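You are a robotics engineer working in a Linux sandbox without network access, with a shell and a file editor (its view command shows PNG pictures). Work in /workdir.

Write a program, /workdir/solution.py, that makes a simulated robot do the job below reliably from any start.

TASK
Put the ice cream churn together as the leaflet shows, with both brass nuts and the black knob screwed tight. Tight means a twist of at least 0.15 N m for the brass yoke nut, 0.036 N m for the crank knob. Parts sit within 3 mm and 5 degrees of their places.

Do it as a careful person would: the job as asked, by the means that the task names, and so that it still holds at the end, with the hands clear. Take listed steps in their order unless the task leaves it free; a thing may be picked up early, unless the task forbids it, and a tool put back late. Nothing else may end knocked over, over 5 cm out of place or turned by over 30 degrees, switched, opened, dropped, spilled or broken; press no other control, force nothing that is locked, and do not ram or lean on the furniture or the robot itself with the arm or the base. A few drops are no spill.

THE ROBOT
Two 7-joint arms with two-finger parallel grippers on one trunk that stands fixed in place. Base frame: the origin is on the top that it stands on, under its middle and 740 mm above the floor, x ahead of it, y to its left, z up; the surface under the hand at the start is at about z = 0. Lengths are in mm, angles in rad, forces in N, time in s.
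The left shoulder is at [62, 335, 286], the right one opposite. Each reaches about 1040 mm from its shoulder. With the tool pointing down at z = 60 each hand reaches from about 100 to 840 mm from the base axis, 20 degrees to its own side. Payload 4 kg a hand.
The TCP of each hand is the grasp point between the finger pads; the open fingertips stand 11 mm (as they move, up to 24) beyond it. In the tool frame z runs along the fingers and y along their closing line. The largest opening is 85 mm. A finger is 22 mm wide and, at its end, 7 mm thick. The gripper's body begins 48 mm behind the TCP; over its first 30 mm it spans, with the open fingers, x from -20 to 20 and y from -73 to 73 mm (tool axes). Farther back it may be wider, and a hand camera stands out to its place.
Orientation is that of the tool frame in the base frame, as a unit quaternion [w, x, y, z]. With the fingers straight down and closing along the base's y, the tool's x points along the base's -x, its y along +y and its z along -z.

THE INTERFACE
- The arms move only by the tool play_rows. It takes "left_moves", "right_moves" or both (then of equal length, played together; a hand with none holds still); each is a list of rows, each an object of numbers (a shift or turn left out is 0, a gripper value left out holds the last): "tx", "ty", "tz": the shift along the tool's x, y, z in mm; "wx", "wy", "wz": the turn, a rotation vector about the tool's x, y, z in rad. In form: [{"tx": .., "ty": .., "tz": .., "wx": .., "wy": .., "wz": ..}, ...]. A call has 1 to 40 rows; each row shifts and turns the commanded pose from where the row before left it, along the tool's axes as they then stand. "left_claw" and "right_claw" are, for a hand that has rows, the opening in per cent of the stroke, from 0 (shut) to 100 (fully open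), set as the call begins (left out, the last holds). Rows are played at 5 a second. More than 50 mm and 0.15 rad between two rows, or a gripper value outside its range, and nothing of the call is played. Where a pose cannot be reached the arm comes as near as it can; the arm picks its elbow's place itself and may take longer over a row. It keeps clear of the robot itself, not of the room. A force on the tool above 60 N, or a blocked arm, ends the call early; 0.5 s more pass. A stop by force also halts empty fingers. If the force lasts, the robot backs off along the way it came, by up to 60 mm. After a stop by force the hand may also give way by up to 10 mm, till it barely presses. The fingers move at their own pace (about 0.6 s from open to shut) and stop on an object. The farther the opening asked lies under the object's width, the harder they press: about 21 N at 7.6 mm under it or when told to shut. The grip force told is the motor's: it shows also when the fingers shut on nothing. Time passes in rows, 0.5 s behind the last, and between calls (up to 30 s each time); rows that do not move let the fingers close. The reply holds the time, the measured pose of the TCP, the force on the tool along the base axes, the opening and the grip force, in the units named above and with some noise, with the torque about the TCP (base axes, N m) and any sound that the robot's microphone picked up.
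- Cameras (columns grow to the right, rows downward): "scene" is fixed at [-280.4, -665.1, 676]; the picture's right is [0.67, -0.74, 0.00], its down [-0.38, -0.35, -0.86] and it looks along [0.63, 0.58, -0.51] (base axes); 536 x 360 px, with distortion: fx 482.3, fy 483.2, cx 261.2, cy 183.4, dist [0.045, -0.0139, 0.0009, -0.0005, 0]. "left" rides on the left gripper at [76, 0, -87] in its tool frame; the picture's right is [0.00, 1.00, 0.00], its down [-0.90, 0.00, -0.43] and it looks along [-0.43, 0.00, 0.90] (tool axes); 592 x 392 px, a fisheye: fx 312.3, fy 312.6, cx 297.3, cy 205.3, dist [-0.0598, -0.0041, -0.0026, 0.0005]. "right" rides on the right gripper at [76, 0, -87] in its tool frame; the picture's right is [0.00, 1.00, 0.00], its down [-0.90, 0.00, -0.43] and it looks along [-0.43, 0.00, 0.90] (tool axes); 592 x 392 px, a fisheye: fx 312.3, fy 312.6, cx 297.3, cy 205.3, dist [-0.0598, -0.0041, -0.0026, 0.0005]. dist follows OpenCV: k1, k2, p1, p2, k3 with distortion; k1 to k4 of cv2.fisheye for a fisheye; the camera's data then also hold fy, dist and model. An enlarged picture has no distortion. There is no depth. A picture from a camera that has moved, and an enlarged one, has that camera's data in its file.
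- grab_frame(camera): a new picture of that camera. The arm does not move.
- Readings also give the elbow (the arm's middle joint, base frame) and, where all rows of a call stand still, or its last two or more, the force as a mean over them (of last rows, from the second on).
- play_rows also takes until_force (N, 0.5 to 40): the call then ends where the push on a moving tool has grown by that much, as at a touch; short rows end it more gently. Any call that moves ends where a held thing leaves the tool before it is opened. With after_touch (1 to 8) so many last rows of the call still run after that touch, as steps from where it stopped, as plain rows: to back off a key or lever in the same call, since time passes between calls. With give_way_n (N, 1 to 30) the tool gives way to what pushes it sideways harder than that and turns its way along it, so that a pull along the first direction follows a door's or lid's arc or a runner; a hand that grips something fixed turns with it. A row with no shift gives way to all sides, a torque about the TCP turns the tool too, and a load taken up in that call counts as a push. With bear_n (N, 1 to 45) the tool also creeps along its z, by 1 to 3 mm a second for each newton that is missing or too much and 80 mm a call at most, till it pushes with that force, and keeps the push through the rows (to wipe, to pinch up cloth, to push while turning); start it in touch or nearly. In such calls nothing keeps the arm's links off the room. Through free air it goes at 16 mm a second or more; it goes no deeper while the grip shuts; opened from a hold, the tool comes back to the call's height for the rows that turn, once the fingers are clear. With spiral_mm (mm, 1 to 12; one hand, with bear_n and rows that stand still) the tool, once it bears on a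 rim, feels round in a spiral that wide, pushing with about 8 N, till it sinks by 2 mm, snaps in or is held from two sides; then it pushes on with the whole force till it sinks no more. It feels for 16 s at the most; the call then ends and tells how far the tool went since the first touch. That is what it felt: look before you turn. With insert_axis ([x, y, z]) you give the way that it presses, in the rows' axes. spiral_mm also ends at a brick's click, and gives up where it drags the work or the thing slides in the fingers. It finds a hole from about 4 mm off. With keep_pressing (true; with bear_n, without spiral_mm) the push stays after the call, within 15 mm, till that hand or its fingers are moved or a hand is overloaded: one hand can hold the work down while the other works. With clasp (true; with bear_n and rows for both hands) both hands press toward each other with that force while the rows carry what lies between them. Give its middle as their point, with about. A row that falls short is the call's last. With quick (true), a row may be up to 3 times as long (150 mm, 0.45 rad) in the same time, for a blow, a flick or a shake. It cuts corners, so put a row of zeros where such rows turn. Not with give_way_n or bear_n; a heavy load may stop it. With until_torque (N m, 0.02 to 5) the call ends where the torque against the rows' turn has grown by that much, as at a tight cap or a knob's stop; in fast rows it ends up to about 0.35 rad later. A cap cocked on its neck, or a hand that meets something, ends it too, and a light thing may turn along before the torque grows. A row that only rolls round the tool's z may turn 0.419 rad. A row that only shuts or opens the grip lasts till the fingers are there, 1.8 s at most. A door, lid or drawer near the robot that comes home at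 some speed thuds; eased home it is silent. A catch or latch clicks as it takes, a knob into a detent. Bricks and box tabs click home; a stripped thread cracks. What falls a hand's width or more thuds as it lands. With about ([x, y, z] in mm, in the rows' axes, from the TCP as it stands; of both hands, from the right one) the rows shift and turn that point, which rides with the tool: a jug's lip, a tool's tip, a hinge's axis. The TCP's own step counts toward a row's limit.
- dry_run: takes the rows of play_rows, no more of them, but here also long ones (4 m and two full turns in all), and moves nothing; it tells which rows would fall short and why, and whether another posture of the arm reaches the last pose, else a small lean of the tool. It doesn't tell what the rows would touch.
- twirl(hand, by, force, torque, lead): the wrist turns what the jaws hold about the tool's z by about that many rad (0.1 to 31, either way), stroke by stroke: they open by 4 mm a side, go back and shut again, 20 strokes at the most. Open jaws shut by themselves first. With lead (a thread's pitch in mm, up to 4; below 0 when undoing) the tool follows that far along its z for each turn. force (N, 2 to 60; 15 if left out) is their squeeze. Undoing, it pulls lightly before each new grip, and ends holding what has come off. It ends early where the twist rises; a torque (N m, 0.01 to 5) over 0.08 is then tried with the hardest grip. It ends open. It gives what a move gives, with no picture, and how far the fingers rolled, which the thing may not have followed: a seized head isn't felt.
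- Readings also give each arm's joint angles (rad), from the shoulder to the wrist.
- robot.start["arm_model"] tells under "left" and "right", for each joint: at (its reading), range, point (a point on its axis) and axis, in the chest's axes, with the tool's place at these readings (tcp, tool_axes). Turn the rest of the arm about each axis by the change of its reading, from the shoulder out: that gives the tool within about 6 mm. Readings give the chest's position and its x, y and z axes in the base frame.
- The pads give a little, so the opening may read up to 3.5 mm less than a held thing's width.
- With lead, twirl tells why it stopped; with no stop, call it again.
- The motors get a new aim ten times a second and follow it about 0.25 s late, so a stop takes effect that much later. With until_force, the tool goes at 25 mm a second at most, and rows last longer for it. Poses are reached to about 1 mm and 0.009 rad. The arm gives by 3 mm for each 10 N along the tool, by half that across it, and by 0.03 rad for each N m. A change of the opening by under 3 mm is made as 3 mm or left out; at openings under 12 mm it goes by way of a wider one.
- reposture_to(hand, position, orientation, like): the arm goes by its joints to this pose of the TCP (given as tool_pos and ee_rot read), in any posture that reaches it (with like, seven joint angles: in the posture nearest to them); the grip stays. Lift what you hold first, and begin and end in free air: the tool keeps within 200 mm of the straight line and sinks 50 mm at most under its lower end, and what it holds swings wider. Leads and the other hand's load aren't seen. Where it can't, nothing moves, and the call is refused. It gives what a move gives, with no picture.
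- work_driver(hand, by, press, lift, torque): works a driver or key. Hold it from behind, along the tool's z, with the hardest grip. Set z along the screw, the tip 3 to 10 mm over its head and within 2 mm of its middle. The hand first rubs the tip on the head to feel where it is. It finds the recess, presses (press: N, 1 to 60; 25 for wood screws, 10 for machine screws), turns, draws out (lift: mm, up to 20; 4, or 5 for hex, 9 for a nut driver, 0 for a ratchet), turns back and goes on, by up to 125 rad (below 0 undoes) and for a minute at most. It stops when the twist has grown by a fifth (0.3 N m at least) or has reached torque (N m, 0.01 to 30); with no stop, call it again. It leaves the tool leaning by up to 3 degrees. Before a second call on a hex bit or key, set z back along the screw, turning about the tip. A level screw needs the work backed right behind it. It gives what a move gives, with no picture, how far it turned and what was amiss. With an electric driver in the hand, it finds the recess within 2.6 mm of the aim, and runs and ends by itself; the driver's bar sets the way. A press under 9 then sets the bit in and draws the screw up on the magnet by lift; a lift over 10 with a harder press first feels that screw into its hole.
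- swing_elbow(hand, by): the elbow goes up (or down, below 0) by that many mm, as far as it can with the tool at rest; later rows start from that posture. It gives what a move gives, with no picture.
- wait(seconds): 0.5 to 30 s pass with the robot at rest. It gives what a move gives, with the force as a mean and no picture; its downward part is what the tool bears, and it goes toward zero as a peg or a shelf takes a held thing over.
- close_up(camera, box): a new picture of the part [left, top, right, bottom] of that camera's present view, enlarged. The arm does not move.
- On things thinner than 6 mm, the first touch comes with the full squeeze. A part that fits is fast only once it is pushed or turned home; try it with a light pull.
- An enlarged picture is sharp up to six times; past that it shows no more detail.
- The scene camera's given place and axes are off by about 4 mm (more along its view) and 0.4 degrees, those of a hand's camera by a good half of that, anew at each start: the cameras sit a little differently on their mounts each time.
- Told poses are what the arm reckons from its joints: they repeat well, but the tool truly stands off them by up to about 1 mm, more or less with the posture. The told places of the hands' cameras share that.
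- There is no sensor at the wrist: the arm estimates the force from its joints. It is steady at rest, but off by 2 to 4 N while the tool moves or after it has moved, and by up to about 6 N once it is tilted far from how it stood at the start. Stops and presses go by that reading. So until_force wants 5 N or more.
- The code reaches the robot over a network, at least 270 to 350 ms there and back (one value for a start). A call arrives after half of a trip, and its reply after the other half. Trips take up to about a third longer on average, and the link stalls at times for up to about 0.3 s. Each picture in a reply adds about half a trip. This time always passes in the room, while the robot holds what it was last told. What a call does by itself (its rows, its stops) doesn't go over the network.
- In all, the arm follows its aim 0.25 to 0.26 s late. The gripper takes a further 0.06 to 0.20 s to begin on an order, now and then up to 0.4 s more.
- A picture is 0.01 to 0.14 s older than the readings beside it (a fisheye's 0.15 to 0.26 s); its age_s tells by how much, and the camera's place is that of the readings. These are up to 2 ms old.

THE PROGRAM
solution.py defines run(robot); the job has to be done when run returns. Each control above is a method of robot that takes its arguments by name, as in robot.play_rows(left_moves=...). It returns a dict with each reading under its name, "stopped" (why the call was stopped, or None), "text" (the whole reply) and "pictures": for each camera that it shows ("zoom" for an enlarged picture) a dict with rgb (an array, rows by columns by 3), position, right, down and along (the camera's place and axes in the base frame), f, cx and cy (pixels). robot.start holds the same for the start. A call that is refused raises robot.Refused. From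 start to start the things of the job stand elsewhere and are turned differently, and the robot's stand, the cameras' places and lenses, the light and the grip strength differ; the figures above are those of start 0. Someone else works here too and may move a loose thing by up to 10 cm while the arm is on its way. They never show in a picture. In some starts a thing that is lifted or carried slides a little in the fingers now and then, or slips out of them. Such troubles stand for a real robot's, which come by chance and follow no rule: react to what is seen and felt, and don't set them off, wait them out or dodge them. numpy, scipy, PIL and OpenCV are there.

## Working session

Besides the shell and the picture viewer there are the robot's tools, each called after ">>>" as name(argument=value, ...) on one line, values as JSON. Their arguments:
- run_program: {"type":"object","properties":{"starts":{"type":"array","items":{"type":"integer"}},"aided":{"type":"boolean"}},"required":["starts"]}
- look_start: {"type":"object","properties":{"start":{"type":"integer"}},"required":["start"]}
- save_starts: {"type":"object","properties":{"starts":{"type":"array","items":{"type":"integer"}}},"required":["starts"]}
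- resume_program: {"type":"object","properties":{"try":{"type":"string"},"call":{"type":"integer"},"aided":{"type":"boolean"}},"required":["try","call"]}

Start 0 reads:
clock: 0.0
left_tool_pos: [457.9, 49.1, 391.3]
left_ee_rot: [0.001, -0.002, 1.0, 0.0]
left_wrist_force: [0.0, 0.0, 0.0]
left_wrist_torque: [0.0, 0.0, 0.0]
left_gripper_width: 85.2
left_grasp_force: 0.0
left_joint angles: [0.476, 0.442, -0.25, 1.035, 0.106, 1.676, 2.449]
left_elbow: [221.0, 252.9, 666.9]
right_tool_pos: [414.6, -351.7, 337.6]
right_ee_rot: [0.001, 0.0, 1.0, 0.0]
right_wrist_force: [0.0, 0.0, 0.0]
right_wrist_torque: [0.0, 0.0, 0.0]
right_gripper_width: 85.2
right_grasp_force: 0.0
right_joint angles: [2.009, -0.668, 1.319, 1.67, 0.648, 1.646, 2.442]
right_elbow: [178.0, -557.9, 620.1]
chest position: [0.0, 0.1, 285.9]
chest axes: [[1.0, 0.0004, 0.0], [-0.0004, 1.0, 0.0], [0.0, 0.0, 1.0]]
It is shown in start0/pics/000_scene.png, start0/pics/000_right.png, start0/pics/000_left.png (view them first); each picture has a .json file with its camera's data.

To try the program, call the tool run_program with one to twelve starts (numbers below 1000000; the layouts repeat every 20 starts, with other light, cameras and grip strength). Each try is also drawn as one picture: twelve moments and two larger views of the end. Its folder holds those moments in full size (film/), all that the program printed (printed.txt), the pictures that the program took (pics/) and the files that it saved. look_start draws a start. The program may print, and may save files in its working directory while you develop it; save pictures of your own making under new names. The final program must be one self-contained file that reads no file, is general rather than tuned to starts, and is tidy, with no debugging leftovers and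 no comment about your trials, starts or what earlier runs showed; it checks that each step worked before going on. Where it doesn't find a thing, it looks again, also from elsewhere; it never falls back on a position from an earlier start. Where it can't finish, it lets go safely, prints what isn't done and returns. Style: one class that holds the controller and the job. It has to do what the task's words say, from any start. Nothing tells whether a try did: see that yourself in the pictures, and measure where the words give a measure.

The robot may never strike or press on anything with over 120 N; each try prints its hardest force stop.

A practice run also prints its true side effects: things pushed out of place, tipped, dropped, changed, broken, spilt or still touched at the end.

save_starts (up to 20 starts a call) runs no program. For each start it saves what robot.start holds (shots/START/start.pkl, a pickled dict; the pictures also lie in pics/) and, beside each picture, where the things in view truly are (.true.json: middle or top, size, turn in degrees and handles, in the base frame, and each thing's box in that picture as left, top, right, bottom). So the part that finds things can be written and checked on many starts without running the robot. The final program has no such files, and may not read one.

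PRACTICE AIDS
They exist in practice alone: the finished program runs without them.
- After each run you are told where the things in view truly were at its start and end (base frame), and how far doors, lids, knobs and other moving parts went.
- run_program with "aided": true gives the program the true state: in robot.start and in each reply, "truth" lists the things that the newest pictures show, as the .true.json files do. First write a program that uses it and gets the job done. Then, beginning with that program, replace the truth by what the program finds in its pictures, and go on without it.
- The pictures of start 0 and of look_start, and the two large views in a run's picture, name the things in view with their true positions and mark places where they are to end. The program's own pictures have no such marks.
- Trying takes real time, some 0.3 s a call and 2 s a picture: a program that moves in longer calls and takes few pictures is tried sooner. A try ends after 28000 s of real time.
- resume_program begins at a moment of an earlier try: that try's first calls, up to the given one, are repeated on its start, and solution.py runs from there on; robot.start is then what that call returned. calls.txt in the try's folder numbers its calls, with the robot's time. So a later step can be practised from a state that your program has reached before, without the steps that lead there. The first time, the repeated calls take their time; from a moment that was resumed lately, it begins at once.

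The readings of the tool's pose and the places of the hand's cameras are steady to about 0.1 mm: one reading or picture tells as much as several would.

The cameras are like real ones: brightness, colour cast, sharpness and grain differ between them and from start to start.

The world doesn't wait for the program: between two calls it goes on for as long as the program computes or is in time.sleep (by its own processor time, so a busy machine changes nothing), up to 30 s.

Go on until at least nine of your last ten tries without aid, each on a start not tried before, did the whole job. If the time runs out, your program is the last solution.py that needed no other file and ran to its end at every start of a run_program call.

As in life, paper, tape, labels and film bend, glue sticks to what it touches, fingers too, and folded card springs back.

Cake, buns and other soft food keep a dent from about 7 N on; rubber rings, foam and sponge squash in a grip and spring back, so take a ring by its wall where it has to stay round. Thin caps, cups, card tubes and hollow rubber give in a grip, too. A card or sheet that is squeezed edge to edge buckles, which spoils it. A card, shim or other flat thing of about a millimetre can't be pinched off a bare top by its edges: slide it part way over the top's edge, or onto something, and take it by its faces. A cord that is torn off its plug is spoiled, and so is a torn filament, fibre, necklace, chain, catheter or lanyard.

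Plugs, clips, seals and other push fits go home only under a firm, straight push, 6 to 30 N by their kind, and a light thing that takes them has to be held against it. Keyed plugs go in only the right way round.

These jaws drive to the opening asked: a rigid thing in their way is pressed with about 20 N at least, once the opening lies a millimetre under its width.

```bash
cd /workdir; ls -laR . | head -50; cat start0/pics/*.json; nproc; free -g; python3 -c "import cv2, scipy, numpy, sys; print(cv2.__version__, scipy.__version__, numpy.__version__, sys.version)"
```

```text
.:
total 16
drwxr-xr-x  4 agent agent 4096 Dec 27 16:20 .
drwxr-xr-x 22 root  root  4096 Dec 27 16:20 ..
drwxr-xr-x  2 agent agent 4096 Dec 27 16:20 pics
drwxr-xr-x  3 agent agent 4096 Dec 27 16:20 start0

./pics:
total 8
drwxr-xr-x 2 agent agent 4096 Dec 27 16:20 .
drwxr-xr-x 4 agent agent 4096 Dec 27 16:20 ..

./start0:
total 12
drwxr-xr-x 3 agent agent 4096 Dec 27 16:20 .
drwxr-xr-x 4 agent agent 4096 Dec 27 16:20 ..
drwxr-xr-x 2 agent agent 4096 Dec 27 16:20 pics

./start0/pics:
total 1040
drwxr-xr-x 2 agent agent   4096 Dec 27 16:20 .
drwxr-xr-x 3 agent agent   4096 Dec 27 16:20 ..
-rw-r--r-- 1 agent agent    269 Jan  1  1970 000_left.json
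-rw-r--r-- 1 agent agent 379398 Jan  1  1970 000_left.png
-rw-r--r-- 1 agent agent    268 Jan  1  1970 000_right.json
-rw-r--r-- 1 agent agent 369678 Jan  1  1970 000_right.png
-rw-r--r-- 1 agent agent    275 Jan  1  1970 000_scene.json
-rw-r--r-- 1 agent agent 290727 Jan  1  1970 000_scene.png
{"position": [381.7, 48.5, 479.1], "right": [-0.0034, 1.0, 0.0014], "down": [0.9018, 0.0024, 0.4323], "along": [0.4323, 0.0028, -0.9018], "f": 312.3, "cx": 297.3, "cy": 205.3, "fy": 312.6, "dist": [-0.0598, -0.0041, -0.0026, 0.0005], "model": "fisheye", "age_s": 0.186}{"position": [339.0, -352.4, 424.8], "right": [0.0, 1.0, 0.0022], "down": [0.9017, -0.0008, 0.4322], "along": [0.4322, 0.0019, -0.9017], "f": 312.3, "cx": 297.3, "cy": 205.3, "fy": 312.6, "dist": [-0.0598, -0.0041, -0.0026, 0.0005], "model": "fisheye", "age_s": 0.171}{"position": [-280.4, -665.1, 676.0], "right": [0.6744, -0.7383, 0.0], "down": [-0.3782, -0.3454, -0.8589], "along": [0.6341, 0.5793, -0.5122], "f": 482.3, "cx": 261.2, "cy": 183.4, "fy": 483.2, "dist": [0.045, -0.0139, 0.0009, -0.0005, 0], "model": "radial", "age_s": 0.112}2
               total        used        free      shared  buff/cache   available
Mem:               3           0           3           0           0           3
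Swap:              0           0           0
4.12.0 1.16.1 2.3.5 3.13.15 (main, Aug  5 2026, 12:25:43) [GCC 15.3.0]
```

View /workdir/start0/pics/000_scene.png

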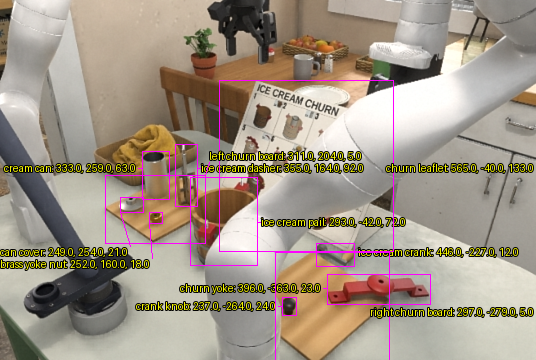

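View /workdir/start0/pics/000_right.png

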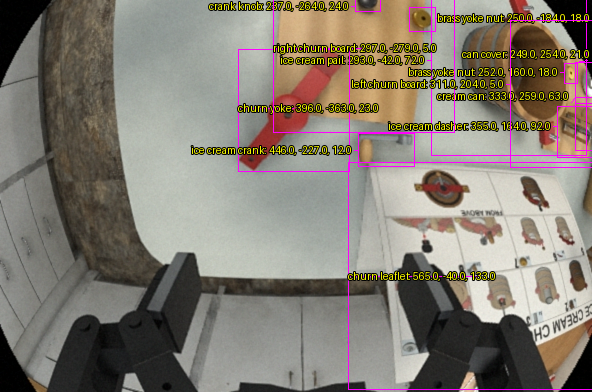

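View /workdir/start0/pics/000_left.png

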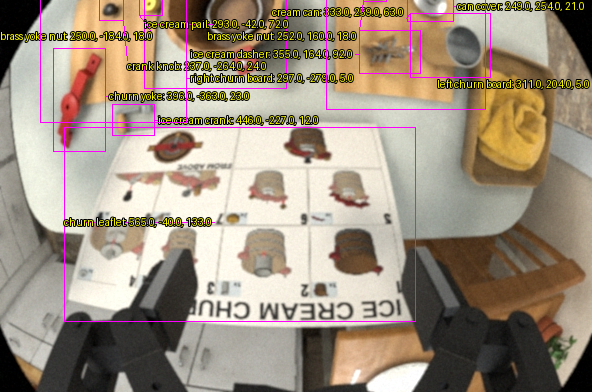

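>>> save_starts(starts=[0,1,2,3,4,5,6,7,8,9,10,11,12,13,14,15,16,17,18,19])

```text
shots/0: start.pkl, pics/000_scene.true.json, pics/000_right.true.json, pics/000_left.true.json
shots/1: start.pkl, pics/000_scene.true.json, pics/000_right.true.json, pics/000_left.true.json
shots/2: start.pkl, pics/000_scene.true.json, pics/000_right.true.json, pics/000_left.true.json
shots/3: start.pkl, pics/000_scene.true.json, pics/000_right.true.json, pics/000_left.true.json
shots/4: start.pkl, pics/000_scene.true.json, pics/000_right.true.json, pics/000_left.true.json
shots/5: start.pkl, pics/000_scene.true.json, pics/000_right.true.json, pics/000_left.true.json
shots/6: start.pkl, pics/000_scene.true.json, pics/000_right.true.json, pics/000_left.true.json
shots/7: start.pkl, pics/000_scene.true.json, pics/000_right.true.json, pics/000_left.true.json
shots/8: start.pkl, pics/000_scene.true.json, pics/000_right.true.json, pics/000_left.true.json
shots/9: start.pkl, pics/000_scene.true.json, pics/000_right.true.json, pics/000_left.true.json
shots/10: start.pkl, pics/000_scene.true.json, pics/000_right.true.json, pics/000_left.true.json
shots/11: start.pkl, pics/000_scene.true.json, pics/000_right.true.json, pics/000_left.true.json
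shots/12: start.pkl, pics/000_scene.true.json, pics/000_right.true.json, pics/000_left.true.json
shots/13: start.pkl, pics/000_scene.true.json, pics/000_right.true.json, pics/000_left.true.json
shots/14: start.pkl, pics/000_scene.true.json, pics/000_right.true.json, pics/000_left.true.json
shots/15: start.pkl, pics/000_scene.true.json, pics/000_right.true.json, pics/000_left.true.json
shots/16: start.pkl, pics/000_scene.true.json, pics/000_right.true.json, pics/000_left.true.json
shots/17: start.pkl, pics/000_scene.true.json, pics/000_right.true.json, pics/000_left.true.json
shots/18: start.pkl, pics/000_scene.true.json, pics/000_right.true.json, pics/000_left.true.json
shots/19: start.pkl, pics/000_scene.true.json, pics/000_right.true.json, pics/000_left.true.json
```

>>> look_start(start=1)

```text
clock: 0.0
left_tool_pos: [352.0, 131.4, 378.6]
left_ee_rot: [0.001, 0.0, 1.0, 0.0]
left_wrist_force: [0.0, 0.0, 0.0]
left_wrist_torque: [0.0, 0.0, 0.0]
left_gripper_width: 85.3
left_grasp_force: 0.1
left_joint angles: [0.199, 0.115, -0.454, 1.518, 0.052, 1.518, 2.489]
left_elbow: [106.0, 327.2, 703.9]
right_tool_pos: [479.2, -256.2, 319.2]
right_ee_rot: [0.0, -0.001, 1.0, 0.001]
right_wrist_force: [0.0, 0.0, 0.0]
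right_wrist_torque: [0.0, 0.0, 0.0]
right_gripper_width: 85.3
right_grasp_force: 0.0
right_joint angles: [-0.593, 0.595, -1.332, 1.457, 0.578, 1.531, 2.426]
right_elbow: [246.0, -467.1, 637.9]
chest position: [0.1, 0.0, 285.8]
chest axes: [[1.0, 0.0004, 0.0], [-0.0004, 1.0, 0.0], [0.0, 0.0, 1.0]]
pictures: runs/002_start1/pics/000_scene.png, runs/002_start1/pics/000_right.png, runs/002_start1/pics/000_left.png
```

```bash
cd /workdir; ls shots/0 shots/0/pics; cat shots/0/pics/000_scene.true.json; echo; python3 -c "
import pickle
s=pickle.load(open('shots/0/start.pkl','rb'))
for k,v in s.items():
    if k=='pictures':
        for c,p in v.items(): print(c,{a:(b.shape if a=='rgb' else b) for a,b in p.items()})
    else: print(k,repr(v))
"
```

```text
shots/0:
pics
start.pkl

shots/0/pics:
000_left.json
000_left.png
000_left.true.json
000_right.json
000_right.png
000_right.true.json
000_scene.json
000_scene.png
000_scene.true.json
{"time_s": 0.0, "things": [{"name": "ice cream pail", "centre": [293.0, -42.0, 72.0], "size": [202.0, 144.0, 144.0], "yaw": 21.0, "tilt": 0, "foot_top_z": [0.0, 144.0], "box": [190, 177, 257, 265]}, {"name": "cream can", "centre": [333.0, 259.0, 63.0], "size": [58.0, 58.0, 108.0], "yaw": 179.0, "tilt": 0, "foot_top_z": [9.0, 117.0], "box": [142, 151, 169, 199]}, {"name": "ice cream dasher", "centre": [355.0, 164.0, 92.0], "size": [50.0, 50.0, 165.0], "yaw": -110.0, "tilt": 0, "foot_top_z": [9.0, 174.0], "box": [175, 144, 197, 206]}, {"name": "can cover", "centre": [249.0, 254.0, 21.0], "size": [59.0, 59.0, 24.0], "yaw": -36.0, "tilt": 0, "foot_top_z": [9.0, 33.0], "box": [120, 197, 143, 212]}, {"name": "churn yoke", "centre": [396.0, -363.0, 23.0], "size": [202.0, 49.0, 35.0], "yaw": 142.0, "tilt": 3, "foot_top_z": [0.0, 46.0], "box": [327, 274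, 430, 304]}, {"name": "ice cream crank", "centre": [446.0, -227.0, 12.0], "size": [78.0, 24.0, 42.0], "yaw": -88.0, "tilt": 85, "foot_top_z": [-5.0, 29.0], "box": [316, 243, 354, 266]}, {"name": "brass yoke nut", "centre": [252.0, 160.0, 18.0], "size": [27.0, 27.0, 17.0], "yaw": 9.0, "tilt": 0, "foot_top_z": [9.0, 26.0], "box": [149, 212, 162, 223]}, {"name": "brass yoke nut", "centre": [250.0, -184.0, 18.0], "size": [27.0, 27.0, 17.0], "yaw": 35.0, "tilt": 0, "foot_top_z": [9.0, 26.0]}, {"name": "crank knob", "centre": [237.0, -264.0, 24.0], "size": [26.0, 26.0, 29.0], "yaw": -94.0, "tilt": 0, "foot_top_z": [9.0, 38.0], "box": [282, 297, 296, 315]}, {"name": "churn leaflet", "centre": [565.0, -40.0, 133.0], "size": [420.0, 193.0, 265.0], "yaw": -90.0, "tilt": 0, "foot_top_z": [0.0, 265.0], "box": [219, 80, 393, 251]}, {"name": "right churn board", "centre": [297.0, -279.0, 5.0], "size": [200.0, 220.0, 9.0], "yaw": -94.0, "tilt": 0, "foot_top_z": [0.0, 9.0], "box": [275, 252, 389, 366]}, {"name": "left churn board", "centre": [311.0, 204.0, 5.0], "size": [200.0, 220.0, 9.0], "yaw": -91.0, "tilt": 0, "foot_top_z": [0.0, 9.0], "box": [105, 175, 205, 243]}]}
stopped None
text 'clock: 0.0\nleft_tool_pos: [457.9, 49.1, 391.3]\nleft_ee_rot: [0.001, -0.002, 1.0, 0.0]\nleft_wrist_force: [0.0, 0.0, 0.0]\nleft_wrist_torque: [0.0, 0.0, 0.0]\nleft_gripper_width: 85.2\nleft_grasp_force: 0.0\nleft_joint angles: [0.476, 0.442, -0.25, 1.035, 0.106, 1.676, 2.449]\nleft_elbow: [221.0, 252.9, 666.9]\nright_tool_pos: [414.6, -351.7, 337.6]\nright_ee_rot: [0.001, 0.0, 1.0, 0.0]\nright_wrist_force: [0.0, 0.0, 0.0]\nright_wrist_torque: [0.0, 0.0, 0.0]\nright_gripper_width: 85.2\nright_grasp_force: 0.0\nright_joint angles: [2.009, -0.668, 1.319, 1.67, 0.648, 1.646, 2.442]\nright_elbow: [178.0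, -557.9, 620.1]\nchest position: [0.0, 0.1, 285.9]\nchest axes: [[1.0, 0.0004, 0.0], [-0.0004, 1.0, 0.0], [0.0, 0.0, 1.0]]'
clock 0.0
left_tool_pos [457.9, 49.1, 391.3]
left_ee_rot [0.001, -0.002, 1.0, 0.0]
left_wrist_force [0.0, 0.0, 0.0]
left_wrist_torque [0.0, 0.0, 0.0]
left_gripper_width 85.2
left_grasp_force 0.0
left_joint angles [0.476, 0.442, -0.25, 1.035, 0.106, 1.676, 2.449]
left_elbow [221.0, 252.9, 666.9]
right_tool_pos [414.6, -351.7, 337.6]
right_ee_rot [0.001, 0.0, 1.0, 0.0]
right_wrist_force [0.0, 0.0, 0.0]
right_wrist_torque [0.0, 0.0, 0.0]
right_gripper_width 85.2
right_grasp_force 0.0
right_joint angles [2.009, -0.668, 1.319, 1.67, 0.648, 1.646, 2.442]
right_elbow [178.0, -557.9, 620.1]
chest position [0.0, 0.1, 285.9]
chest axes [[1.0, 0.0004, 0.0], [-0.0004, 1.0, 0.0], [0.0, 0.0, 1.0]]
scene {'position': array([-280.4, -665.1,  676. ]), 'right': array([ 0.6744, -0.7383,  0.    ]), 'down': array([-0.3782, -0.3454, -0.8589]), 'along': array([ 0.6341,  0.5793, -0.5122]), 'f': 482.3, 'cx': 261.2, 'cy': 183.4, 'fy': 483.2, 'dist': array([ 0.045 , -0.0139,  0.0009, -0.0005,  0.    ]), 'model': 'radial', 'age_s': 0.112, 'rgb': (360, 536, 3)}
right {'position': array([ 339. , -352.4,  424.8]), 'right': array([0.    , 1.    , 0.0022]), 'down': array([ 9.017e-01, -8.000e-04,  4.322e-01]), 'along': array([ 0.4322,  0.0019, -0.9017]), 'f': 312.3, 'cx': 297.3, 'cy': 205.3, 'fy': 312.6, 'dist': array([-0.0598, -0.0041, -0.0026,  0.0005]), 'model': 'fisheye', 'age_s': 0.171, 'rgb': (392, 592, 3)}
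left {'position': array([381.7,  48.5, 479.1]), 'right': array([-0.0034,  1.    ,  0.0014]), 'down': array([0.9018, 0.0024, 0.4323]), 'along': array([ 0.4323,  0.0028, -0.9018]), 'f': 312.3, 'cx': 297.3, 'cy': 205.3, 'fy': 312.6, 'dist': array([-0.0598, -0.0041, -0.0026,  0.0005]), 'model': 'fisheye', 'age_s': 0.186, 'rgb': (392, 592, 3)}
arm_model {'left': {'at': [0.47595, 0.44104, -0.24958, 1.0355, 0.10681, 1.67482, 2.44817], 'range': [[-3.05433, 3.05433], [-2.19911, 2.19911], [-3.05433, 3.05433], [0.03491, 2.53073], [-3.05433, 3.05433], [-2.04204, 2.04204], [-3.05433, 3.05433]], 'point': [[60.0, 330.0, -128.3], [62.5, 334.8, 0.0], [145.2, 299.3, 190.3], [220.9, 253.3, 381.2], [376.5, 116.4, 403.9], [457.6, 49.1, 415.0], [457.7, 48.8, 247.6]], 'axis': [[0.0, 0.0, -1.0], [0.4582, 0.8889, 0.0], [0.3794, -0.1956, 0.9043], [0.6425, 0.759, -0.1054], [0.7662, -0.6339, 0.1055], [0.6374, 0.7705, 0.0006], [0.0016, -0.0006, -1.0]], 'slides': [False, False, False, False, False, False, False], 'tcp': [458.0, 48.8, 105.5], 'tool_axes': [[-1.0, -0.0023, -0.0016], [-0.0023, 1.0, -0.0006], [0.0016, -0.0006, -1.0]]}, 'right': {'at': [2.00922, -0.66933, 1.3186, 1.6708, 0.64734, 1.64515, 2.44172], 'range': [[-3.05433, 3.05433], [-2.19911, 2.19911], [-3.05433, 3.05433], [0.03491, 2.53073], [-3.05433, 3.05433], [-2.04204, 2.04204], [-3.05433, 3.05433]], 'point': [[60.0, -330.0, -128.3], [64.9, -327.7, 0.0], [126.0, -443.2, 165.0], [178.0, -557.7, 333.8], [333.6, -420.3, 353.4], [414.4, -352.2, 361.5], [414.5, -352.0, 194.0]], 'axis': [[0.0, 0.0, 1.0], [-0.9055, -0.4245, 0.0], [-0.2634, 0.5618, -0.7843], [-0.5482, 0.5818, 0.6008], [-0.7635, -0.6414, -0.0757], [-0.6432, 0.7657, -0.0007], [-0.0015, -0.0003, 1.0]], 'slides': [False, False, False, False, False, False, False], 'tcp': [414.7, -352.0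, 52.0], 'tool_axes': [[-1.0, 0.0013, -0.0015], [0.0013, 1.0, 0.0004], [0.0015, 0.0003, -1.0]]}}
```

```bash
cd /workdir; mkdir -p tmp; python3 -c "
import pickle,cv2,numpy as np
for cam in ['scene','left','right']:
  for part in range(2):
    ims=[]
    for i in range(part*10,part*10+10):
        s=pickle.load(open(f'shots/{i}/start.pkl','rb'))
        im=s['pictures'][cam]['rgb'][:,:,::-1].copy()
        cv2.putText(im,str(i),(5,25),0,0.8,(0,0,255),2)
        ims.append(im)
    ims+= [ims[0]*0]*2
    cv2.imwrite(f'tmp/all_{cam}_{part}.png',np.vstack([np.hstack(ims[r*3:r*3+3]) for r in range(4)]))
"
```

```text
(no output)
```

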